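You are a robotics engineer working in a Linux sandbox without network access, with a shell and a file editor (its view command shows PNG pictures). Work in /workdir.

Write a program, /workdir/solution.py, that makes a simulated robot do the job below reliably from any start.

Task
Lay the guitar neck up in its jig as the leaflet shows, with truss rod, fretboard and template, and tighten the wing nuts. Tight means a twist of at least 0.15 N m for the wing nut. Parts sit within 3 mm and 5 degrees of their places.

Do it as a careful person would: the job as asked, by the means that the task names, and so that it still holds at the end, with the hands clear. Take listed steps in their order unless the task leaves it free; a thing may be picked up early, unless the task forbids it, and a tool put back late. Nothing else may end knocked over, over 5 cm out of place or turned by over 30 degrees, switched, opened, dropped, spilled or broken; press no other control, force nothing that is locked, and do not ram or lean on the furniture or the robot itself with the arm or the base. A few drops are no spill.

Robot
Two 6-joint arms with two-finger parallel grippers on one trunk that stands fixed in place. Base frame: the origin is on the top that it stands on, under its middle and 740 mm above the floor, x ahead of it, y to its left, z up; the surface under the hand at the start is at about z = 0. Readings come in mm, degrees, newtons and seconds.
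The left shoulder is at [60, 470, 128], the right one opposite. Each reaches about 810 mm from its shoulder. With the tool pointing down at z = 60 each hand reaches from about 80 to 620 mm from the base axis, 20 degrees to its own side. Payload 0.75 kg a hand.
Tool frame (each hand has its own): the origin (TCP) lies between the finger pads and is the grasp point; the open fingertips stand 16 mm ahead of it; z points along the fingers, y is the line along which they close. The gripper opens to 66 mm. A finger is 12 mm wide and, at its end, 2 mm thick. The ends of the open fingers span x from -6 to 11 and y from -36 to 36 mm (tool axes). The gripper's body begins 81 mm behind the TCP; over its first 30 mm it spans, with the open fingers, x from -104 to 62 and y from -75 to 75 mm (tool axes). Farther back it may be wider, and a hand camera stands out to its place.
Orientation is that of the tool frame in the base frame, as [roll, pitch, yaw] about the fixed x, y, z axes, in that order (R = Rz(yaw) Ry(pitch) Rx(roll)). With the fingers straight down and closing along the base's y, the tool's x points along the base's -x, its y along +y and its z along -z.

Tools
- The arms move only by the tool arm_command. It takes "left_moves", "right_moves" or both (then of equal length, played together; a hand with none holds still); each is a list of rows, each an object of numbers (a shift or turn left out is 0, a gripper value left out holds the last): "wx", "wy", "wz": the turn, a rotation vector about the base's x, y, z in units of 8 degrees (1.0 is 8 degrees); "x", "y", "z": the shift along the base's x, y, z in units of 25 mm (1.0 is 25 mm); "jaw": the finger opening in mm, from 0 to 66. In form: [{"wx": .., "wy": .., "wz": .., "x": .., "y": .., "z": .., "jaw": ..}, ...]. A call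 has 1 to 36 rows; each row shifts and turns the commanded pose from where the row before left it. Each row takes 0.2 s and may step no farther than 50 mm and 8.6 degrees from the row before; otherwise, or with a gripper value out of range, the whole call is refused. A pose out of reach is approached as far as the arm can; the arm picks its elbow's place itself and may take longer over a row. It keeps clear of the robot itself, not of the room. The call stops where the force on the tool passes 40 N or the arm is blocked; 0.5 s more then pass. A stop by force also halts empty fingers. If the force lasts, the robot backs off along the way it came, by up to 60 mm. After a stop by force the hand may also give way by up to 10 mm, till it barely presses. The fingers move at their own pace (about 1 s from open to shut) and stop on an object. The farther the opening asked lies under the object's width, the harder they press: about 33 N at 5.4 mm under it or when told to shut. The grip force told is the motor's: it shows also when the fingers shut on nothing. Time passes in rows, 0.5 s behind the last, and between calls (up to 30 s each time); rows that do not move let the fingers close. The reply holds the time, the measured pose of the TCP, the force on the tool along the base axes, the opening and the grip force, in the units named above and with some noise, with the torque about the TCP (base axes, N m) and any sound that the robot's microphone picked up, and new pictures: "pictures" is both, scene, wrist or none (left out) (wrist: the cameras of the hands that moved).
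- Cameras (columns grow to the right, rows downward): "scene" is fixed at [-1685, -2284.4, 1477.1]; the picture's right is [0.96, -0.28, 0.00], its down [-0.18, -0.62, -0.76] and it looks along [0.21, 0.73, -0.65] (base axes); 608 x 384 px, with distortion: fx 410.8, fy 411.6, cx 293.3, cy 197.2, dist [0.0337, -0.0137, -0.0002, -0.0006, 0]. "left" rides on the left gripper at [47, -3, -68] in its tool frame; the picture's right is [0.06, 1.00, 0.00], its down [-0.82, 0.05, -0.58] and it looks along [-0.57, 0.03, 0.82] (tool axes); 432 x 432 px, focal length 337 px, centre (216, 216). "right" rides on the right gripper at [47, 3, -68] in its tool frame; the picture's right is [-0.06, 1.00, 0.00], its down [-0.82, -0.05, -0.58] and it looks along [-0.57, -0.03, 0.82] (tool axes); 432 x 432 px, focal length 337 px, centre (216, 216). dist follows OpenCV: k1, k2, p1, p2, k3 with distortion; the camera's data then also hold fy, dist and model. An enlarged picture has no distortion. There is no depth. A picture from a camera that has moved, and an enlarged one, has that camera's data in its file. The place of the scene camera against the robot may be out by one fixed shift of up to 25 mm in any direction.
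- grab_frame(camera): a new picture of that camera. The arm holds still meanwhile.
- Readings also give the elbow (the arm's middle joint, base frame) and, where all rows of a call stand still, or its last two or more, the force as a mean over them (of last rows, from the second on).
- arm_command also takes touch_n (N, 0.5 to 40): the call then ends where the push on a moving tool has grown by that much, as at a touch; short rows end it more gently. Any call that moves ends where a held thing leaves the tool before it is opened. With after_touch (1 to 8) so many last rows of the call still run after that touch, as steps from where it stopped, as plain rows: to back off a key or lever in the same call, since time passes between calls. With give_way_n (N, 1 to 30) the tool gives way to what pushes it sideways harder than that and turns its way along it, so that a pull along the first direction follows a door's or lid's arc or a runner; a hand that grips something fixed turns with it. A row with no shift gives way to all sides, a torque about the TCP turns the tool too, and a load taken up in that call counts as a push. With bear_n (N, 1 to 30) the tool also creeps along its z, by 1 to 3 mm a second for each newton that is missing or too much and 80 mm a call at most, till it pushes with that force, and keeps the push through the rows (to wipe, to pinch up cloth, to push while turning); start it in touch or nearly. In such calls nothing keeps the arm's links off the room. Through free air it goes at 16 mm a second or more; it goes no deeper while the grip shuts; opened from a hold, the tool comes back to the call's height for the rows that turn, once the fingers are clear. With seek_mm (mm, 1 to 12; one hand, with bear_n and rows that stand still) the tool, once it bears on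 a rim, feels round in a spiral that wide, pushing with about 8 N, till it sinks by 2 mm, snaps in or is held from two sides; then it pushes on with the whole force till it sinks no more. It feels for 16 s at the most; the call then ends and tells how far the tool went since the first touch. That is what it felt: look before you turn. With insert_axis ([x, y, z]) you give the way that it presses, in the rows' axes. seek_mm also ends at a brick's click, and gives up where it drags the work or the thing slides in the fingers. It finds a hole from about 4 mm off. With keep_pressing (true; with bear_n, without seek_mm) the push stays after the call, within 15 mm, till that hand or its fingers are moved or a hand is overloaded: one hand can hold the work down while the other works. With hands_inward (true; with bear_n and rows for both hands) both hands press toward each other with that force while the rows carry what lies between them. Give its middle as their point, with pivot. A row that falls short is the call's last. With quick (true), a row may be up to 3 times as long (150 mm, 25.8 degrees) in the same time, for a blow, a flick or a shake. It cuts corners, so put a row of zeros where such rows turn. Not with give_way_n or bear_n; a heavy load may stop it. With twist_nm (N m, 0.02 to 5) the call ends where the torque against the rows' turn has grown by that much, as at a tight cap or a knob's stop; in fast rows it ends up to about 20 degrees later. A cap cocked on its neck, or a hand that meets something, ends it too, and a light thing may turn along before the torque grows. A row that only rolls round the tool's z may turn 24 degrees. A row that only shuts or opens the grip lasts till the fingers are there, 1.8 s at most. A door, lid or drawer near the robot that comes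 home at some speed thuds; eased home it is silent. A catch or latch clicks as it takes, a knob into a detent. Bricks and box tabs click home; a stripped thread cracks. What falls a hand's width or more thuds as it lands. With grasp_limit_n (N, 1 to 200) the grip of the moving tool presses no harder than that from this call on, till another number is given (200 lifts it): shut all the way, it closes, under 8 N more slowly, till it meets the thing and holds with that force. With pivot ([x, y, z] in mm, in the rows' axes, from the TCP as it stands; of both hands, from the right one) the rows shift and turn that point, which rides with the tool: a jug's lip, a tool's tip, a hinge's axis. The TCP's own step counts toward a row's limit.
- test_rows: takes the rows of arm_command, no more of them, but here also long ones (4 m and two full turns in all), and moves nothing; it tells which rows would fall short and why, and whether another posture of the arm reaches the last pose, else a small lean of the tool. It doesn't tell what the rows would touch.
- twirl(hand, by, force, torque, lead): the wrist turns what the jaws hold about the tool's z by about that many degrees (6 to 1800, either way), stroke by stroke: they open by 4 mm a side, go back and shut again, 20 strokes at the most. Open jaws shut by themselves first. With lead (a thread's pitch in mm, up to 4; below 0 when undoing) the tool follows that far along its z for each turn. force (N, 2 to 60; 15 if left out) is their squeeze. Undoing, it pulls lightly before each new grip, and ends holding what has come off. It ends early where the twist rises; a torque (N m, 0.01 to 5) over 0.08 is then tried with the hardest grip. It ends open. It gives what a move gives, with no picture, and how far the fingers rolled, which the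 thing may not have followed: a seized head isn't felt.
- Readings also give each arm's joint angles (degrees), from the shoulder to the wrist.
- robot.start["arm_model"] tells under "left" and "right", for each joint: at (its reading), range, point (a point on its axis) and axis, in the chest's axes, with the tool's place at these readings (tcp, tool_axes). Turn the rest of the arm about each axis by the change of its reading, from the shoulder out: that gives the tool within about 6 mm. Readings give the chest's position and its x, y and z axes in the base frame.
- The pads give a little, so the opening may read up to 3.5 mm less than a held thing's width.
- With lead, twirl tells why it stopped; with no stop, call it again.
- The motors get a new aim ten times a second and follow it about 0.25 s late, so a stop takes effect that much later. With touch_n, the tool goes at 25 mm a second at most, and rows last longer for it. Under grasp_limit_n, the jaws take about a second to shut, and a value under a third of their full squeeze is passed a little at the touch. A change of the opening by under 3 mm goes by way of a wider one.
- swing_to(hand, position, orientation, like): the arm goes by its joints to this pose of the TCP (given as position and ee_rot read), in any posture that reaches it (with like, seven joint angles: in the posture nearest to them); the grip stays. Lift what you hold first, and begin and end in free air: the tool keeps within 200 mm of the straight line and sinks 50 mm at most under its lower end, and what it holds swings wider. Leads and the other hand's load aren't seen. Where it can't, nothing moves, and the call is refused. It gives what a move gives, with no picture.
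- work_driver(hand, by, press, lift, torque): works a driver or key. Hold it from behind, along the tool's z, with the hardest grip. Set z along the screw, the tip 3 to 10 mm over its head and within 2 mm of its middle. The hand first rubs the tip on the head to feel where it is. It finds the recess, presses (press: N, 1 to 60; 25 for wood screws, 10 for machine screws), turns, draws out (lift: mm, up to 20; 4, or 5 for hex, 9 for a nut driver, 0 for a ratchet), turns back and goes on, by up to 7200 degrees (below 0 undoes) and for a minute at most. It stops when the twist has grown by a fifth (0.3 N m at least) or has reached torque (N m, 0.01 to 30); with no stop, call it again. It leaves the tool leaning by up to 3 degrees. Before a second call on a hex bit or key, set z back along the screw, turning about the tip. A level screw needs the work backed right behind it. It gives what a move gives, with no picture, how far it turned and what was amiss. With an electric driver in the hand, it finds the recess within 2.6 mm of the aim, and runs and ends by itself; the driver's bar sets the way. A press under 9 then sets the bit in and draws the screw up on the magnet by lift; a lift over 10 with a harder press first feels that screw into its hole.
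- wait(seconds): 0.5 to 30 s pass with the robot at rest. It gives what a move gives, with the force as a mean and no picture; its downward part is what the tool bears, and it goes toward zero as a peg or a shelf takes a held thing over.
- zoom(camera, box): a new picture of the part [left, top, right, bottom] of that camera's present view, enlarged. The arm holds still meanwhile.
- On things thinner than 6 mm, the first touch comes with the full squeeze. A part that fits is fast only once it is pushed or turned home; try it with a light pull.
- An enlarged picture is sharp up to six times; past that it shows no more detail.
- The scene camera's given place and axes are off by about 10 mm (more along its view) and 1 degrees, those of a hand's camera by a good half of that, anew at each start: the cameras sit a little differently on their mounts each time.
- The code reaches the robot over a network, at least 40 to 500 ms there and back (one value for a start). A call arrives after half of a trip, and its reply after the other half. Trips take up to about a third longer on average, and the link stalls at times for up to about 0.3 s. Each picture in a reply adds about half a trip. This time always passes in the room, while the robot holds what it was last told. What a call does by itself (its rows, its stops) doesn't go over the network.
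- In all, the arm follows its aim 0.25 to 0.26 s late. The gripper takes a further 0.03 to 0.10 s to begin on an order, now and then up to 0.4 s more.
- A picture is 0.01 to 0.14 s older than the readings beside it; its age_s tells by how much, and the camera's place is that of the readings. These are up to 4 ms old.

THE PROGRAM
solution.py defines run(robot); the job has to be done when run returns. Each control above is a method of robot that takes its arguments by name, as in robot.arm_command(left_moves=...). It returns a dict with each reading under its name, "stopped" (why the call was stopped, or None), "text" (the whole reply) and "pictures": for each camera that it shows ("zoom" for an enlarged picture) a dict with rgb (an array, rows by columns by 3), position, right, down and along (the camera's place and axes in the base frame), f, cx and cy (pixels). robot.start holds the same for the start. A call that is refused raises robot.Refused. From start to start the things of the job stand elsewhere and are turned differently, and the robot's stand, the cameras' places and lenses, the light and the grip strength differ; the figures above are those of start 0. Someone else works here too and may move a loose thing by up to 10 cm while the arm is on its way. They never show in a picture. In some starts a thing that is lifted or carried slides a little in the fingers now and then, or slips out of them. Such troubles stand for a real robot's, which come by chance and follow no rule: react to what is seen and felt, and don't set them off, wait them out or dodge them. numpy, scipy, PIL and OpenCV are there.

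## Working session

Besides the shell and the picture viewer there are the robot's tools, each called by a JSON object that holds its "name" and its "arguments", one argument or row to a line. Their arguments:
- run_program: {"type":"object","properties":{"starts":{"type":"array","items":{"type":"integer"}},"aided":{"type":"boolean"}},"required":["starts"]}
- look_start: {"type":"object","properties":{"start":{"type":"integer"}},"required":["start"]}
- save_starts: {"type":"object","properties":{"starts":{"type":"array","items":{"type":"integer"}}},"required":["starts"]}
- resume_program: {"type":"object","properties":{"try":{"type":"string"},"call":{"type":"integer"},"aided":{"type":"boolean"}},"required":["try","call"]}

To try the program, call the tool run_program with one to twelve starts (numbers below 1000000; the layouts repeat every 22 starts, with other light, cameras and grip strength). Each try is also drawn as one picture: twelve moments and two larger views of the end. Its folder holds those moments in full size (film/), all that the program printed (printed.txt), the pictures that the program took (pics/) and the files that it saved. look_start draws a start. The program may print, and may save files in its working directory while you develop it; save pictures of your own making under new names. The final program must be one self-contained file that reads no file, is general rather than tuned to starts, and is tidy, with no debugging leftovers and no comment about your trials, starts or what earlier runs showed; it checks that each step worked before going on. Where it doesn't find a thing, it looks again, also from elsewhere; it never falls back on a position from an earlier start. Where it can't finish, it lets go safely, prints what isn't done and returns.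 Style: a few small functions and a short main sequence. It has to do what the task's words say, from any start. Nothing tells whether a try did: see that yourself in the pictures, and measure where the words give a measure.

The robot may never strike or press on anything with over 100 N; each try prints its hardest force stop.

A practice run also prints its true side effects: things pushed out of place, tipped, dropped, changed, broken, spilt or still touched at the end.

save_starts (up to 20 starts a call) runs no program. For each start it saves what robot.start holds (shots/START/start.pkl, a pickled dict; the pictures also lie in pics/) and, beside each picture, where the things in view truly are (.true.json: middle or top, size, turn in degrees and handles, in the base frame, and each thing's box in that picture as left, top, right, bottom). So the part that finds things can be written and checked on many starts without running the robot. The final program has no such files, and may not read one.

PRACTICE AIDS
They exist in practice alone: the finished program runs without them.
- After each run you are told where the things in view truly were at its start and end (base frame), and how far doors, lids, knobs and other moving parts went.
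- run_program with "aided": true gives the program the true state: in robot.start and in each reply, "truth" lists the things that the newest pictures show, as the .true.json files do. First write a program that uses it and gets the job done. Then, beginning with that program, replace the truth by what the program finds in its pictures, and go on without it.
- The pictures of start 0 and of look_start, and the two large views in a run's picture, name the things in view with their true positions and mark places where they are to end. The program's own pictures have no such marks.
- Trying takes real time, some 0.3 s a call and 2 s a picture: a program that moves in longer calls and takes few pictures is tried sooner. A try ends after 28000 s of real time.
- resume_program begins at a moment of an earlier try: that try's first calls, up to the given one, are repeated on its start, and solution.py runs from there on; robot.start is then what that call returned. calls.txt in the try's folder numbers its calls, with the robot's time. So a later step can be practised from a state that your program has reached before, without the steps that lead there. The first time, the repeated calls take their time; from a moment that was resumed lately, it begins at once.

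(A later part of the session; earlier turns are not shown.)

```bash
cd /workdir && ls && wc -l src/* dev/* && cat build.sh && cat dev/dbg.py dev/x4.py dev/fake.py
```

```text
__pycache__
build.sh
dev
e1.py
e2.py
e3.py
e4.py
ed.py
lk.py
mont.py
ov.py
pics
runs
shots
solution.py
src
src_bak_013
src_bak_014
src_bak_017
src_bak_018
src_bak_019
src_bak_020
start0
tab.py
       142 src/a_geometry.py
       253 src/b_shapes.py
       253 src/c_vision.py
       179 src/d_world.py
       256 src/e_arm.py
       154 src/f_find.py
       165 src/g_take.py
       218 src/h_place.py
        92 src/i_nuts.py
        59 src/j_main.py
        14 dev/a1.py
         6 dev/a2.py
        13 dev/a3.py
        25 dev/a4.py
         9 dev/a5.py
        11 dev/a6.py
         7 dev/a7.py
        18 dev/a8.py
        11 dev/a9.py
        65 dev/align.py
        15 dev/b1.py
        13 dev/b2.py
        17 dev/b3.py
        19 dev/b4.py
        37 dev/ba.pkl
        59 dev/ba.py
        71 dev/base.py
      3803 dev/cams.pkl
    356308 dev/cl0.pkl
    371214 dev/cl22.pkl
    353071 dev/cl44.pkl
    370337 dev/cl66.pkl
        24 dev/data.py
       115 dev/dbg.py
        11 dev/e1.py
        49 dev/e2.py
        14 dev/e3.py
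        27 dev/e4.py
        25 dev/e5.py
        25 dev/e6.py
        25 dev/e7.py
        47 dev/fake.py
        36 dev/lib.py
        78 dev/mast.pkl
     11438 dev/obs.pkl
        16 dev/plot.py
     22957 dev/probe.pkl
       374 dev/probe2.pkl
        31 dev/shapes0.py
         1 dev/starts.py
        21 dev/sv.py
     47558 dev/sv0.pkl
     45267 dev/sv1.pkl
     45999 dev/sv10.pkl
     42680 dev/sv2.pkl
     45899 dev/sv3.pkl
     47072 dev/sv4.pkl
     46454 dev/sv5.pkl
     48384 dev/sv6.pkl
     53100 dev/sv7.pkl
     47433 dev/sv8.pkl
     42484 dev/sv9.pkl
         7 dev/t1.py
        11 dev/t10.py
        13 dev/t2.py
        16 dev/t3.py
        18 dev/t4.py
        24 dev/t5.py
        12 dev/t6.py
        32 dev/t7.py
        56 dev/t8.py
        12 dev/t9.py
        12 dev/tpl.npy
        12 dev/u1.py
        28 dev/u2.py
        19 dev/u3.py
        69 dev/u4.py
        16 dev/u5.py
        13 dev/u6.py
        10 dev/v1.py
        25 dev/v2.py
        15 dev/v3.py
        12 dev/v4.py
        14 dev/v5.py
        98 dev/vis.py
         4 dev/w1.py
        10 dev/w2.py
        16 dev/w3.py
         8 dev/w4.py
         7 dev/w5.py
        27 dev/x1.py
        43 dev/x2.py
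        42 dev/x3.py
         7 dev/x4.py
        72 dev/x5.py
        20 dev/x6.py
        35 dev/x7.py
        19 dev/x8.py
         7 dev/y1.py
        12 dev/y2.py
        14 dev/y3.py
         6 dev/y4.py
        13 dev/z1.py
        15 dev/z2.py
        13 dev/z3.py
        19 dev/z4.py
        11 dev/z5.py
        17 dev/z6.py
         6 dev/z7.py
         7 dev/z8.py
   2005552 total
#!/bin/bash
# usage: build.sh [extra dev files]
cd /workdir; python3 - "$@" <<'P'
import glob,sys
parts=[open(f).read().strip('\n') for f in sorted(glob.glob('src/[a-z]_*.py'))+sys.argv[1:]]
open('solution.py','w').write('\n\n\n'.join(parts)+'\n')
P
python3 -m py_compile solution.py && wc -l solution.py
# ================================================================ development only
import pickle, time, traceback, os, sys
np.set_printoptions(precision=2, suppress=True, linewidth=200)
cv2.setNumThreads(1)
LOG = dict(n=0, t=0, pics=0)
def say(*a): print(f"[{LOG['n']} {LOG['t']:.0f}s]", *a, flush=True)
def deg(d): return np.r_[d[:3], np.degrees(d[3:])]
def short(T): return f'({T[0,3]:.1f},{T[1,3]:.1f},{T[2,3]:.1f} yaw {yaw_of(T):.2f} tilt {tilt_of(T):.2f})'
class Spy:
    def __init__(s, robot): s.robot, s.start, s.Refused = robot, robot.start, robot.Refused; s.last = robot.start
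    def __getattr__(s, name):
        def call(**k):
            try: r = getattr(s.robot, name)(**k)
            except s.robot.Refused as e: LOG['n'] += 1; say('REFUSED', name, str(e)[:200]); raise
            LOG['n'] += 1; LOG['t'] = r.get('time', LOG['t'])
            if 'left_position' in r: s.last = r
            if r.get('truth'): LOG['truth'] = r['truth']
            extra = [l for l in r.get('text', '').split('\n') if l and not l.startswith(('time', 'left_', 'right_', 'left joints', 'right joints', 'chest', 'truth', 'stops so far'))] if name not in ('grab_frame', 'zoom') else []
            if r.get('stopped') or extra: say('NOTE', name, r.get('stopped'), ' / '.join(extra)[:300])
            return r
        return call
def overlay(w, pic, z=1., text=''):
    im = cv2.resize(pic.rgb, None, fx=z, fy=z, interpolation=cv2.INTER_CUBIC)
    for n in w.parts() + [pic.hand]:
        sh = pic.fingers if n in SIDE else SHAPES[kind_of(n)]
        px, nm, sl, col, dk = visible_edges(pic, sh, w.relative(n, (pic.hand, 'camera'))[0], [] if n in SIDE else w.solids(pic, n))
        if not len(px): continue
        m, o, _ = find_edges(pic, px, nm, col, dk, 3); ok = ((m > .15) & (abs(o) < 1.5)).any(1)
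        for u, g in zip(px, ok): cv2.circle(im, tuple(np.int32(u * z * 8 - 4)), 6, (0, 255, 0) if g else (255, 0, 255), -1, cv2.LINE_AA, 3)
    im = np.ascontiguousarray(im[::-1, ::-1]); cv2.putText(im, text, (3, 12), 0, .42, (255, 255, 0), 1); return im
def wrap(owner, name, after):
    old = owner[name] if isinstance(owner, dict) else getattr(owner, name)
    def new(*a, **k):
        r = old(*a, **k); after(r, *a, **k); return r
    if isinstance(owner, dict): owner[name] = new
    else: setattr(owner, name, new)
def _develop(p, arm, data): p.rgb = data['rgb']; p.raw = (data, arm.opening, arm.bench); p.fresh = True
wrap(Arm, 'develop', _develop)
NAMES = dict(neck='routed neck', rod='truss rod', board='drilled', template='peghead', bar='clamp bar', block='pin block', pin='locating', nut='wing nut')
def true_of(arm, part):
    c = arm.world[part][:3, 3]; ts = [t for t in LOG.get('truth') or [] if t['name'].startswith(NAMES[kind_of(part)])]
    if not ts: return ''
    t = min(ts, key=lambda t: norm(np.array(t['centre']) - c)); return f"TRUE {part} {t['centre']} yaw {t['yaw']} tilt {t['tilt']} z {t['foot_top_z']} est {short(arm.world[part])}"
def _see(w, picture, parts=None):
    if not getattr(picture, 'fresh', False): return _old_see(w, picture, parts)
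    snap = w.snapshot(); r = _old_see(w, picture, parts); tag = f"{LOG['n']:04d}"
    os.makedirs('looks', exist_ok=True)
    if parts is None: pickle.dump((snap, picture.raw, picture.hand, picture.joints), open(f"looks/{tag}.pkl", 'wb'))
    cv2.imwrite(f"looks/{tag}.jpg", overlay(w, picture, 1.25, f"{LOG['n']} {picture.hand}")[..., ::-1])
    held = [f'{n} in hand moved {deg(twist_to(w.value[n], snap[0][n]))}' for n in w.parts() if w.parent[n] in SIDE]
    say('look' if parts is None else 'relook', picture.hand, ' '.join(f'{n}:{v:.2f}' for n, v in r.items() if v is not None), *held)
    return r
_old_see = World.see; World.see = _see
def _unfresh(old):
    def new(world, pictures, *a):
        for p in pictures: p.fresh = False
        if len(pictures) == 1: os.makedirs('looks', exist_ok=True); pickle.dump((world.snapshot(), pictures[0].raw, pictures[0].hand, pictures[0].joints), open(f"looks/{LOG['n']:04d}.pkl", 'wb')); cv2.imwrite(f"looks/{LOG['n']:04d}.jpg", pictures[0].rgb[::-1, ::-1, ::-1])
        return old(world, pictures, *a)
    return new
locate = _unfresh(locate)
wrap(Arm, 'inspect', lambda r, arm, part, *a, **k: LOG.get('truth') and say('   ', true_of(arm, part)))
def _settle(r, arm, T, *a, **k): say('settle', arm.hand, deg(twist_to(T, arm.tool)), 'lag', arm.lag)
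wrap(Arm, 'settle', _settle)
def state(arm):
    l = arm.robot.last; h = arm.hand
    return f"tool {arm.tool[:3,3]} give {deg(twist_to(arm.chain.forward(arm.world.joints[h] - arm.lag)[0], arm.chain.forward(arm.aim)[0]))} F {l[h+'_wrist_force']} M {l[h+'_moment']} w {arm.opening}"
wrap(Arm, 'lower', lambda r, arm, d, **k: say(f'lower {d:.1f}', state(arm)))
wrap(Arm, 'set_jaw', lambda r, arm, o: say(f'jaw {o}', state(arm)))
G = globals()
wrap(Arm, 'seek', lambda r, arm, *a: say('SOUGHT', state(arm)))
wrap(G, 'close_in', lambda r, w, way, part: say('close in', r, deg(twist_to(inv(way.arm.tool) @ w[part], inv(way.leaning)))))
wrap(G, 'search', lambda r, *a: say('search', ' '.join(f'{s:.2f}:{T[0,3]:.0f},{T[1,3]:.0f},{yaw_of(T):.0f}' for s, T in r[:6])))
wrap(G, 'survey', lambda r, *a: pickle.dump([(p.raw, p.hand, p.joints) for p in r] + [a[0][0].robot.start], open(f"survey_{LOG['n']}.pkl", 'wb')))
wrap(G, 'locate', lambda r, w, p, parts, *a: say('locate', *[f'{n} {short(w[n])}' for n in parts if n not in r], 'MISSING' * bool(r), *r))
wrap(G, 'plan', lambda r, w, arms, part, *a, **k: say('plan', part, short(w[part]), r and (r.arm.hand, r.hold.width, short(r.leaning @ DOWN), short(r.target))))
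wrap(G, 'take', lambda r, w, arms, way, part: say('TAKE', part, r))
wrap(G, 'insert', lambda r, w, arm, part, seat: say('INSERT', part, r, deg(twist_to(w.relative(part, seat.base)[0], seat.pose))))
wrap(Arm, 'lift', lambda r, arm, d, **k: say(f'lift {d:.1f}', state(arm)))
_assume = World.assume
def assume(w, name, to, T, dev):
    if to not in SIDE: say('found at', name, deg(twist_to(w.relative(name, to)[0], T)))
    _assume(w, name, to, T, dev)
World.assume = assume
wrap(G, 'is_seated', lambda r, w, arm, part, seat: say('SEATED', part, r, deg(twist_to(w.value[part], seat.pose))))
wrap(G, 'fit_in', lambda r, w, arms, part, seat: checkpoint(w, arms, part))
wrap(G, 'move_to', lambda r, w, arms, part, places: checkpoint(w, arms, 'SET DOWN ' + part + short(w[part])))
wrap(STEPS, 'finding the parts', lambda r, w, arms: checkpoint(w, arms, 'survey'))
wrap(G, 'recover', lambda r, w, arms, arm, part: say('RECOVERED', part))
def rstate(arm): return state(arm) + f' roll {arm.roll:.1f}'
wrap(G, 'sweep', lambda r, *a: say('sweep', f'{r[0]:.2f}', r[1], r[2]))
wrap(G, 'turn_nut', lambda r, w, arm, nut, torque, **k: say('TURN', nut, torque, r, f'z {w.value[nut][2,3] - NUT_DOWN:.1f}', rstate(arm)))
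wrap(G, 'sits_on_stud', lambda r, w, arm, nut: say('ON STUD', nut, r, f'z {w.value[nut][2,3] - NUT_DOWN:.1f}', true_of(arm, BARS[int(np.argmin([norm(w[b][:3,3] - w[nut][:3,3]) for b in BARS]))]) if LOG.get('truth') else ''))
wrap(G, 'start_nut', lambda r, w, arms, nut, seat: checkpoint(w, arms, 'started ' + nut))
wrap(G, 'tighten', lambda r, w, arms, arm, nut: checkpoint(w, arms, 'TIGHT ' + nut))
wrap(G, 'preview', lambda r, w, arms, seat: say('neck at', deg(twist_to(w.value['neck'], NECK_SEAT.pose))))
def _see_nut(r, w, picture, nut, doubt):
    c = apply(w.relative(nut, (picture.hand, 'camera'))[0], (0, 0, 10)); u = picture.project(c); z = 400 / (60 * picture.f / c[2])
    im = cv2.warpAffine(picture.rgb, np.array([[z, 0, 200 - z * (u[0] - .5) - .5], [0, z, 200 - z * (u[1] - .5) - .5]]), (400, 400), flags=cv2.INTER_CUBIC)
    for v in visible_edges(picture, SHAPES['nut'], w.relative(nut, (picture.hand, 'camera'))[0], w.solids(picture, nut))[0]: cv2.circle(im, tuple(np.int32(((v - u) * z + 199.5) * 8)), 8, (0, 255, 0) if r else (255, 0, 255), -1, cv2.LINE_AA, 3)
    im = np.ascontiguousarray(im[::-1, ::-1]); cv2.putText(im, f"{LOG['n']} {nut}", (3, 12), 0, .42, (255, 255, 0), 1)
    os.makedirs('nuts', exist_ok=True); cv2.imwrite(f"nuts/{LOG['n']:04d}.jpg", im[..., ::-1]); say('   nut', r, w.parent[nut], short(w.value[nut] if w.parent[nut] not in SIDE else DOWN @ w.value[nut]))
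wrap(World, 'see_nut', _see_nut)
def checkpoint(world, arms, tag):
    pickle.dump((world.snapshot(), arms[0].robot.start, [{k: v for k, v in a.__dict__.items() if k not in ('robot', 'world', 'chain', 'hold')} for a in arms], dict(LOG), arms[0].world.homes), open(f"cp_{LOG['n']}.pkl", 'wb'))
    say('CHECKPOINT', tag, f'cpu {time.process_time():.0f}')
def begin(robot, resume=None):
    robot = Spy(robot)
    if resume: snap, robot.start, states, log, homes = pickle.load(open(resume, 'rb')); LOG.update(log)
    pickle.dump([robot.start], open('start.pkl', 'wb'))
    chains = {hand: Chain(robot.start, hand) for hand in SIDE}
    world = World(chains, {hand: chains[hand].home for hand in SIDE}); arms = [Arm(robot, world, hand) for hand in SIDE]
    if resume:
        world.restore(snap); world.homes = {k: v if isinstance(v, list) else [v] for k, v in homes.items()}
        for a, s in zip(arms, states): a.__dict__.update(s)
    return world, arms
def run(robot):
    world, arms = begin(robot)
    try:
        for name, step in STEPS.items(): step(world, arms)
        say('ALL DONE')
    except Exception: traceback.print_exc()
    clear_hands(world, arms)
# dry run against a crude stand-in robot, only to catch coding errors before a real try
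import runpy,pickle,sys,os,numpy as np
os.makedirs('/tmp/fake',exist_ok=True);os.chdir('/tmp/fake')
S=runpy.run_path('/workdir/solution.py');G=S['run'].__globals__;globals().update({k:v for k,v in G.items() if not k.startswith('__')})
class Refused(Exception): pass
class Fake:
    Refused=Refused
    def __init__(s):
        s.start=pickle.load(open('/workdir/shots/0/start.pkl','rb'));s.ch={h:Chain(s.start,h) for h in SIDE};s.q={h:s.ch[h].home.copy() for h in SIDE};s.w={h:66 for h in SIDE};s.t=0;s.width=6
    def reply(s):
        r=dict(stopped=None,text='',time=s.t,pictures={})
        for h in SIDE:
            T=s.ch[h].forward(s.q[h])[0];r.update({h+'_position':T[:3,3],h+'_ee_rot':Rotation.from_matrix(T[:3,:3]).as_euler('xyz',degrees=True),h+'_joint angles':np.insert(s.q[h],2,0),h+'_width':s.w[h],h+'_wrist_force':[0,0,0],h+'_moment':[0,0,0]})
        return r
    def arm_command(s,**k):
        for h in SIDE:
            rows=k.get(h+'_moves',[]);assert len(rows)<=36
            for r in rows:
                d=np.array([r.get(a,0) for a in('x','y','z','wx','wy','wz')])*np.r_[[25]*3,[np.radians(8)]*3];m=3 if k.get('quick') else 1
                assert norm(d[:3])<50*m and np.degrees(norm(d[3:]))<8.6*m,d
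                s.q[h],miss=s.ch[h].inverse(moved(s.ch[h].forward(s.q[h])[0],d),s.q[h]);s.t+=.2
                if miss>1 or abs(s.q[h][5])>175: print('FAKE miss',miss,s.q[h])
                if 'jaw' in r: s.w[h]=max(r['jaw'],s.width);s.t+=.5
        s.t+=.8;r=s.reply()
        if 'twist_nm' in k:
            s.n=getattr(s,'n',0)+1
            if s.n>41 and (s.n%2 or k['twist_nm']>.25): r['stopped']='the torque grew'
        return r
    def test_rows(s,**k): assert len(list(k.values())[0])<=36;return dict(text='ok')
    def twirl(s,**k): return s.reply()
    def swing_to(s,hand,position,orientation,like): s.q[hand]=np.array(like)[JOINTS];s.t+=2;return s.reply()
    def grab_frame(s,camera,key=None):
        C=s.ch[camera].forward(s.q[camera])[0]@given_mount(camera);p=dict(s.start['pictures'][camera]);p.update(position=C[:3,3],right=C[:3,0],down=C[:3,1],along=C[:3,2]);s.t+=1;return dict(pictures={key or camera:p},text='')
    def zoom(s,camera,box): assert min(box)>=0 and max(box)<=432;return s.grab_frame(camera,'zoom')
R=Fake()
L={'0':dict(jig=(368,165,-90),neck=(237,136,-89),board=(536,351,-90),rod=(473,351,-90),template=(486,-149,-90),block=(378,-266,-69),bar0=(626,-204,58),bar1=(515,47,-86),nut0=(348,555,33),nut1=(402,608,105),nut2=(190,330,0),nut3=(75,620,40)),
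'1':dict(jig=(368,-35,-90),neck=(145,-12,89),board=(536,150,-90),rod=(473,150,-90),template=(560,-380,-69),block=(233,-484,-100),bar0=(658,-300,155),bar1=(260,-146,178),nut0=(608,231,64),nut1=(185,500,105),nut2=(301,410,0),nut3=(75,620,40))}[sys.argv[1]]
def locate(w,p,parts,*a,**k):
    for part in parts:
        if part not in w.parts(): x,y,a=L[part.replace(' ','')];w.put(part,flat(x,y,LIES_AT.get(part,0),a),spread(1,1))
    return []
G['locate']=locate;World.see_nut=lambda *a:True;World.see=lambda s,p,parts=None:{n:1. for n in s.parts()};World.match=lambda *a:1.;G['overlay']=lambda *a:np.zeros((4,4,3),np.uint8)
_t=G['take']
def take(w,a,way,part): R.width=way.hold.width;return _t(w,a,way,part)
G['take']=take
if len(sys.argv)>2: G['which']=lambda r:int(sys.argv[2])
S['run'](R)
```

```bash
cd /workdir && cat src/a_geometry* src/b_shapes*
```

```text
"""Lays a guitar neck up in its jig.

The hand cameras match edge models of the parts. One Kalman filter holds the places of the parts, on the bench
or in a hand, together with the errors of the arms' readings and of the cameras' mounts. Lengths are in mm.
"""
import copy
from collections import namedtuple
from contextlib import suppress
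from itertools import product

import cv2
import numpy as np
from scipy.linalg import block_diag, eigvalsh
from scipy.spatial import ConvexHull
from scipy.spatial.transform import Rotation

inv, norm = np.linalg.inv, np.linalg.norm
SIDE = {'left': 1, 'right': -1}
OTHER = {'left': 'right', 'right': 'left'}


class Trouble(Exception):
    """A step cannot be finished."""


class Mishap(Exception):
    """A part is not where or how it should be; the step is worth another try."""


class Slipped(Mishap):
    """A part is no longer in the fingers as it was taken."""


def expect(condition, complaint):
    if not condition:
        raise Mishap(complaint)


# ---------------------------------------------------------------- poses and kinematics

def rot(axes, degrees):
    return Rotation.from_euler(axes, degrees, degrees=True).as_matrix()


def pose(position, turn=np.eye(3)):
    T = np.eye(4)
    T[:3, :3], T[:3, 3] = turn, position
    return T


def flat(x, y, z, yaw=0):
    return pose([x, y, z], rot('z', yaw))


def raised(T, height):
    return flat(0, 0, height) @ T


def yaw_of(T):
    return np.degrees(np.arctan2(T[1, 0], T[0, 0]))


def tilt_of(T):
    return np.degrees(np.arccos(np.clip(T[2, 2], -1, 1)))


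def apply(T, points):
    return np.asarray(points, float) @ T[:3, :3].T + T[:3, 3]


def moved(T, twist):
    """T shifted by twist[:3] and turned about its own origin by the rotation vector twist[3:]."""
    return pose(T[:3, 3] + twist[:3], cv2.Rodrigues(np.array(twist[3:6], float))[0] @ T[:3, :3])


def twist_to(T, start):
    return np.r_[T[:3, 3] - start[:3, 3], Rotation.from_matrix(T[:3, :3] @ start[:3, :3].T).as_rotvec()]


def lever(A, B):
    """Turns a twist about the origin of A into the same twist about the origin of B."""
    L = np.eye(6)
    L[:3, 3:] = np.cross(np.eye(3), B[:3, 3] - A[:3, 3]).T
    return L


def spread(shift, turn):
    """Standard deviations of a twist, from mm and degrees."""
    return np.r_[np.broadcast_to(shift, 3), np.radians(np.broadcast_to(turn, 3))]


DOWN = pose([0, 0, 0], np.diag([-1., 1, -1]))
JOINTS = [0, 1, 3, 4, 5, 6]


class Chain:
    """Kinematics of one arm, in degrees."""

    def __init__(self, start, hand):
        model, chest = start['arm_model'][hand], np.array(start['chest position'])
        self.home, self.limits, self.points, axes = (np.array(model[key], float)[JOINTS]
                                                     for key in ('at', 'range', 'point', 'axis'))
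        self.points += chest
        self.axes = axes / norm(axes, axis=1, keepdims=True)
        self.tool = pose(model['tcp'] + chest, Rotation.from_matrix(np.transpose(model['tool_axes'])).as_matrix())

    def forward(self, q):
        """The tool's pose and its twist per degree of each joint."""
        T, axes, points = np.eye(4), [], []
        for axis, point, angle in zip(self.axes, self.points, np.radians(q - self.home)):
            axes.append(T[:3, :3] @ axis)
            points.append(apply(T, point))
            R = cv2.Rodrigues(axis * angle)[0]
            T = T @ pose(point - R @ point, R)
        T = T @ self.tool
        return T, np.radians(np.hstack([np.cross(axes, T[:3, 3] - points), axes]).T)

    def guess(self, T):
        q = np.r_[self.home[0], 15, 90, 0, 75, 0]
        now, then = (X[:3, 3] - 200 * X[:3, 2] - self.points[0] for X in (self.tool, T))
        q[0] += np.degrees(np.arctan2(np.cross(now, then) @ self.axes[0], now[:2] @ then[:2]))
        F, J = self.forward(q)
        q[5] = yaw_of(inv(F) @ T) * np.sign(J[3:, 5] @ F[:3, 2])
        return q

    def inverse(self, T, seed=None):
        """Joint angles for a pose, and by how many mm they miss it."""
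        q = self.guess(T) if seed is None else np.array(seed, float)
        weights = np.r_[1, 1, 1, 200, 200, 200]
        for _ in range(30):
            F, J = self.forward(q)
            miss, J = twist_to(T, F) * weights, J * weights[:, None]
            if norm(miss) < .01:
                break
            step = np.linalg.solve(J.T @ J + .01 * np.eye(6), J.T @ miss)
            q += step * min(1, 20 / abs(step).max())
            q[:5] = np.clip(q[:5], *self.limits[:5].T)
        if seed is None:
            q[5] = (q[5] + 180) % 360 - 180
        return q, norm(miss)


# ---------------------------------------------------------------- what the parts look like

# Mean and spread of log(red / green), log(blue / green) and log brightness, all against the bench.
COLOURS = dict(
    bench=([0, 0, 0], [.04, .04, .25]), wood=([.2, -.2, 0], [.035, .045, .25]),
    pine=([.255, -.31, -.05], [.035, .055, .25]), maple=([.13, -.13, .33], [.04, .05, .17]),
    red=([.62, -.05, -.15], [.17, .08, .3]), teal=([-.2, .06, .08], [.06, .04, .25]),
    blue=([-.2, .5, -.33], [.18, .15, .3]), brown=([.22, -.05, -.45], [.06, .05, .22]),
    white=([.04, .04, .42], [.04, .04, .17]), orange=([.44, -.65, -.1], [.07, .14, .3]),
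    brass=([.3, -.95, -.3], [.17, .45, .7]), steel=([0, .03, 0], [.08, .12, .8]),
    black=([.03, .03, -1.5], [.1, .12, .45]))
COLOUR = {name: k for k, name in enumerate(COLOURS)}
COLOUR_MEAN, COLOUR_SPREAD = np.float32(list(COLOURS.values())).transpose(1, 0, 2)
METALS = [COLOUR['steel'], COLOUR['brass']]
RIM, CREASE, HOLE, ROUND = range(4)


def rectangle(x, y, length, width):
    return [(x + i * length / 2, y + j * width / 2) for i, j in ((-1, -1), (1, -1), (1, 1), (-1, 1))]


def circle(x, y, radius, corners=16):
    return [(x + radius * np.cos(a), y + radius * np.sin(a)) for a in np.arange(corners) * 2 * np.pi / corners]


class Shape:
    """Edge points, coloured spots and convex solids of a part. Its origin lies in its underside."""

    def __init__(self):
        self.edges = np.zeros((0, 14))    # point, outward, tangent, way to the opposite edge, colour, kind
        self.spots = np.zeros((0, 5))     # point, colour, weight (below 0: must not have that colour)
        self.solids = []

    def line(self, a, b, outward, colour, kind=RIM, depth=(0, 0, 0)):
        a, b = np.array(a, float), np.array(b, float)
        count = max(1, int(norm(b - a) / 1.5 - .77))
        rest = np.r_[outward, (b - a) / norm(b - a), depth, COLOUR[colour], kind]
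        rows = np.c_[np.linspace(a, b, count + 2)[1:-1], np.tile(rest, (count, 1))]
        self.edges = np.vstack([self.edges, rows])

    def outline(self, corners, z, colour, kind=RIM, depth=0, skip=(), frame=np.eye(3)):
        corners = np.c_[corners, np.full(len(corners), z)] @ frame.T
        for k, (a, b) in enumerate(zip(corners, np.roll(corners, -1, 0))):
            if k not in skip:
                outward = np.cross(b - a, frame[:, 2]) / norm(b - a) * (-1 if kind == HOLE else 1)
                self.line(a, b, outward, colour, kind, frame[:, 2] * depth)

    def solid(self, corners, low, high, frame=np.eye(3)):
        self.hull(np.array([(*corner, z) for corner in corners for z in (low, high)]) @ frame.T)

    def hull(self, points):
        self.solids.append(np.unique(ConvexHull(points).equations.round(5), axis=0))

    def slab(self, corners, low, high, colour, skip=()):
        """A flat piece that is told by its upper edges."""
        self.outline(corners, high, colour, CREASE, low - high, skip)

    def lump(self, corners, low, high, colour, skip=(), frame=np.eye(3)):
        """A piece that is told by its silhouette."""
        self.outline(corners, high, colour, RIM, low - high, skip, frame)
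        self.outline(corners, low, colour, RIM, high - low, skip, frame)
        self.solid(corners, low, high, frame)

    def cylinder(self, a, b, radius, colour):
        for side in (radius, -radius):
            self.line(a, b, (0, 0, 0), colour, ROUND, (side, 0, 0))

    def paint(self, points, colour, weight=1):
        self.spots = np.vstack([self.spots, [(*point, COLOUR[colour], weight) for point in points]])

    def paint_rims(self, colour, count, inside=3, outside=6, weight=1):
        """Spots just inside and outside the upper edges of that colour."""
        rows = self.edges[(self.edges[:, 12] == COLOUR[colour]) & (self.edges[:, 13] < HOLE) & (self.edges[:, 11] <= 0)]
        rows = rows[np.linspace(0, len(rows) - 1, count).astype(int)]
        self.paint(rows[:, :3] - inside * rows[:, 3:6], colour, weight)
        self.paint(rows[:, :3] + outside * rows[:, 3:6], colour, -.7 * weight)


JIG_TOP, NECK_THICK, HEAD_THICK, BOARD_THICK, BAR_THICK, BLOCK_THICK, REST_TOP = 17.8, 21.8, 15.8, 6, 16, 18, 12
STUD_TOP, PIN_LENGTH = 74.5, 26
STUDS = [(-205, 46), (-205, -46), (-5, 46), (-5, -46)]
PIN_HOLES = [(-302.5, 16), (82.5, -14)]
PEGS = [(165.5, 0), (243.5, 10)]
NECK_X, BOARD_X, TEMPLATE_X = 2.4, -93, 229.5
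INLAYS = [(199, 222, 19, -14.9), (131.35, 151.7, 19.6, -15.6), (71.1, 89.6, 20.4, -17.2), (17.6, 34, 20.9, -17.7),
          (-30.2, -15.5, 21.4, -18.2), (-92.2, -79.9, 21.9, -18.6), (-144.4, -134, 22.4, -19.5),
          (-174.3, -165.25, 22.6, -19), (-201.1, -193, 22.9, -19.4)]
TEMPLATE = [(-86, -23), (-74, -23.7), (-40, -35.8), (24, -18.6), (78.5, -1.2), (86.2, 10.6), (72, 23), (22, 24.8),
            (-28, 30.7), (-46, 34.2), (-64, 26.2), (-86, 23.2)]
WING = [(7, 2), (12, 5), (17, 13.5), (16.5, 18), (11.5, 18), (5, 10)]
HUB = (7.1, 9.9, 3.1)


def jig_shape():
    s = Shape()
    s.slab(rectangle(0, 0, 699.8, 124.4), 0, JIG_TOP - .8, 'wood')
    s.solid(rectangle(0, 0, 699.8, 124.4), 0, JIG_TOP)
    stops = [(338.5, 0, 15.6, 40), (-335.9, 0, 19.8, 40)]
    stops += [(x, y * side, 30, width) for x, y, width in ((-290.1, 37.3, 15.5), (100, 35.4, 18.8)) for side in (1, -1)]
    for stop in stops:
        s.lump(rectangle(*stop), JIG_TOP, JIG_TOP + 8.3, 'red')
    for x, y in STUDS:
        s.cylinder((x, y, JIG_TOP + 6), (x, y, STUD_TOP - 2), 3, 'steel')
        s.outline(circle(x, y, 2.8, 10), STUD_TOP - .6, 'steel', depth=-9)
        s.outline(circle(x, y, 7), JIG_TOP + 2, 'steel', depth=-2)
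    s.paint_rims('wood', 70)
    s.paint_rims('red', 30, 5, 7, 2)
    return s


def neck_shape():
    s = Shape()
    shaft = [(-327.5, -28.9), (142.5, -24.45), (142.5, 24.45), (-327.5, 28.9)]
    head = [(142.5, -24.45), (167.4, -42), (327.5, -42), (327.5, 42), (167.4, 42), (142.5, 24.45)]
    s.slab(shaft, 0, NECK_THICK, 'maple')
    s.slab(head, 0, HEAD_THICK, 'teal', skip=[5])
    s.solid(shaft, 0, NECK_THICK)
    s.solid(head, 0, HEAD_THICK)
    slot = [(-309.2, 5.3), (-282.1, 5.3), (-282.1, 3.65), (123.5, 3.65)]
    s.outline([(x, -y) for x, y in slot] + slot[::-1], NECK_THICK, 'maple', HOLE)
    for x, y in PIN_HOLES:
        s.outline(circle(x, y, 3.33), NECK_THICK, 'maple', HOLE)
    for x, y in PEGS:
        s.cylinder((x, y, HEAD_THICK + 1), (x, y, 25), 3, 'steel')
        s.outline(circle(x, y, 3, 10), 25, 'steel', depth=-9)
    s.paint_rims('maple', 50, 5)
    s.paint_rims('teal', 30, 5)
    return s


def rod_shape():
    s = Shape()
    s.lump(rectangle(12, 0, 404, 5.6), 0, 8.6, 'blue', skip=[3])
    s.outline(rectangle(0, 4.3, 5.6, 8.6), 214, 'blue', depth=-24, skip=[0, 2], frame=rot('xz', [90, 90]))
    s.cylinder((-213, 0, 4.5), (-191, 0, 4.5), 4.4, 'brass')
    s.outline(circle(0, 4.5, 4.4), -214, 'brass', depth=24, frame=rot('xz', [90, 90]))
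    s.paint_rims('blue', 60, 2.8, 9)
    s.paint([(x, 0, 8.6) for x in (-209, -202, -195)], 'bench', -5)
    s.paint([(x, 0, 8.6) for x in (-209, -202, -195, 220, 226)], 'blue', -3)
    s.paint([(x, 0, 8.6) for x in (-220, -226, 220, 226)], 'bench', 2)
    return s


def board_shape():
    s = Shape()
    corners = [(-232.5, -27), (232.5, -22.5), (232.5, 22.5), (-232.5, 27)]
    s.slab(corners, 0, BOARD_THICK, 'brown')
    s.solid(corners, 0, BOARD_THICK)
    for x, y in PIN_HOLES:
        s.outline(circle(x - BOARD_X, y, 3.32), BOARD_THICK, 'brown', HOLE)
    for start, end, base, tip in INLAYS:
        s.outline([(start, tip), (end, base), (start, base)], BOARD_THICK, 'white')
        s.paint([(start + (end - start) / 3, y, BOARD_THICK) for y in (7, 14)], 'white', 2)
    s.paint_rims('brown', 60)
    return s


def template_shape():
    s = Shape()
    s.slab(TEMPLATE, 0, BOARD_THICK, 'white')
    s.solid(TEMPLATE, 0, BOARD_THICK)
    for x, y in ((-64, 0), (14, 10)):
        s.outline(circle(x, y, 6.4), BOARD_THICK, 'red')
        s.paint([(*p, BOARD_THICK) for p in circle(x, y, 4.7, 4)], 'red', 2)
    s.paint_rims('white', 50)
    return s


def bar_shape():
    s = Shape()
    s.slab(rectangle(0, 0, 24, 116), 0, BAR_THICK, 'orange')
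    s.solid(rectangle(0, 0, 24, 116), 0, BAR_THICK)
    for y in (46, -46):
        s.outline(circle(0, y, 3.83), BAR_THICK, 'orange', HOLE)
    s.paint_rims('orange', 40, 4, 12)
    return s


def block_shape():
    s = Shape()
    s.slab(rectangle(0, 0, 32, 90), 0, BLOCK_THICK, 'pine')
    s.solid(rectangle(0, 0, 32, 90), 0, BLOCK_THICK)
    s.paint_rims('pine', 40, 4, 12)
    return s


def pin_shape():
    s = Shape()
    s.cylinder((0, 0, 1.5), (0, 0, PIN_LENGTH - 1.5), 3, 'brass')
    for z, depth in ((PIN_LENGTH - .9, -20), (.9, 20)):
        s.outline(circle(0, 0, 2.8, 24), z, 'brass', depth=depth)
    s.solid(circle(0, 0, 2.8, 8), .5, PIN_LENGTH - .5)
    s.paint([(0, 0, z) for z in range(2, 26, 2)], 'brass')
    s.paint([(*p, z) for p in circle(0, 0, 8, 6) for z in (4, 14, 24)], 'brass', -.4)
    return s


def nut_shape():
    s = Shape()
    radius, height, bore = HUB
    s.lump(circle(0, 0, radius), 0, height, 'steel')
    s.outline(circle(0, 0, bore), height, 'steel', HOLE)
    for yaw in (0, 180):
        s.lump(WING, -1.75, 1.75, 'steel', skip=[len(WING) - 1], frame=rot('xz', [90, yaw]))
    s.paint([(0, 0, height - 1)], 'black', 5)
    s.paint([(*p, height) for p in circle(0, 0, 5.5, 6)], 'steel', .5)
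    s.paint([(x * side, 0, z) for x, z in ((10, 10), (13, 13), (14.5, 17)) for side in (1, -1)], 'steel')
    s.paint([(x, y * side, 8) for x, y in ((-14, 13), (0, 17), (14, 13)) for side in (1, -1)], 'steel', -1)
    s.paint([(26 * side, 0, 14) for side in (1, -1)], 'steel', -1)
    s.paint([(*p, 0) for p in circle(0, 0, 28, 8)], 'bench', .4)
    return s


def finger_shape(opening):
    """Both fingers in the tool's frame, with the edges that the hand's camera sees."""
    s = Shape()
    for side in (1, -1):
        ridge_tip, ridge, tip_near, tip_far, far, root = (np.array([x, (y + opening / 2) * side, z]) for x, y, z in (
            (7.4, 2.2, 17), (14.75, 17.5, -19), (6.45, 0, 17), (-2.35, 0, 17), (-19, 4.6, -29), (20, 6, -45)))
        s.line(ridge_tip, ridge, (0, 0, 1), 'black')
        s.line(tip_far, tip_near, (0, -side, 0), 'black')
        s.line(far, tip_far, (0, -side, 0), 'black')
        s.hull([ridge_tip, 2 * ridge - ridge_tip, tip_near, tip_far, 1.4 * far - .4 * tip_far, root])
    return s


SHAPES = dict(jig=jig_shape(), neck=neck_shape(), rod=rod_shape(), board=board_shape(), template=template_shape(),
              bar=bar_shape(), block=block_shape(), pin=pin_shape(), nut=nut_shape())


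def kind_of(part):
    return part.split()[0]


def fallen(kind, middle, spin, roll):
    """The pose of a part that has fallen over, against the spot under its middle."""
    T = pose([0, 0, 0], rot('zx', [spin, roll])) @ flat(0, 0, -middle)
    return raised(T, -apply(T, SHAPES[kind].edges[:, :3])[:, 2].min())


FALLEN = dict(nut=[fallen('nut', 10, *angles) for angles in ((18, 90), (-18, 90), (0, 120))],
              pin=[fallen('pin', 13, 0, 90)])


def rests(part):
    """The ways in which a part can lie, upright first."""
    return [np.eye(4)] + FALLEN.get(kind_of(part), [])


def rest_of(part, T):
    return min(rests(part), key=lambda rest: tilt_of(T @ inv(rest)))
```

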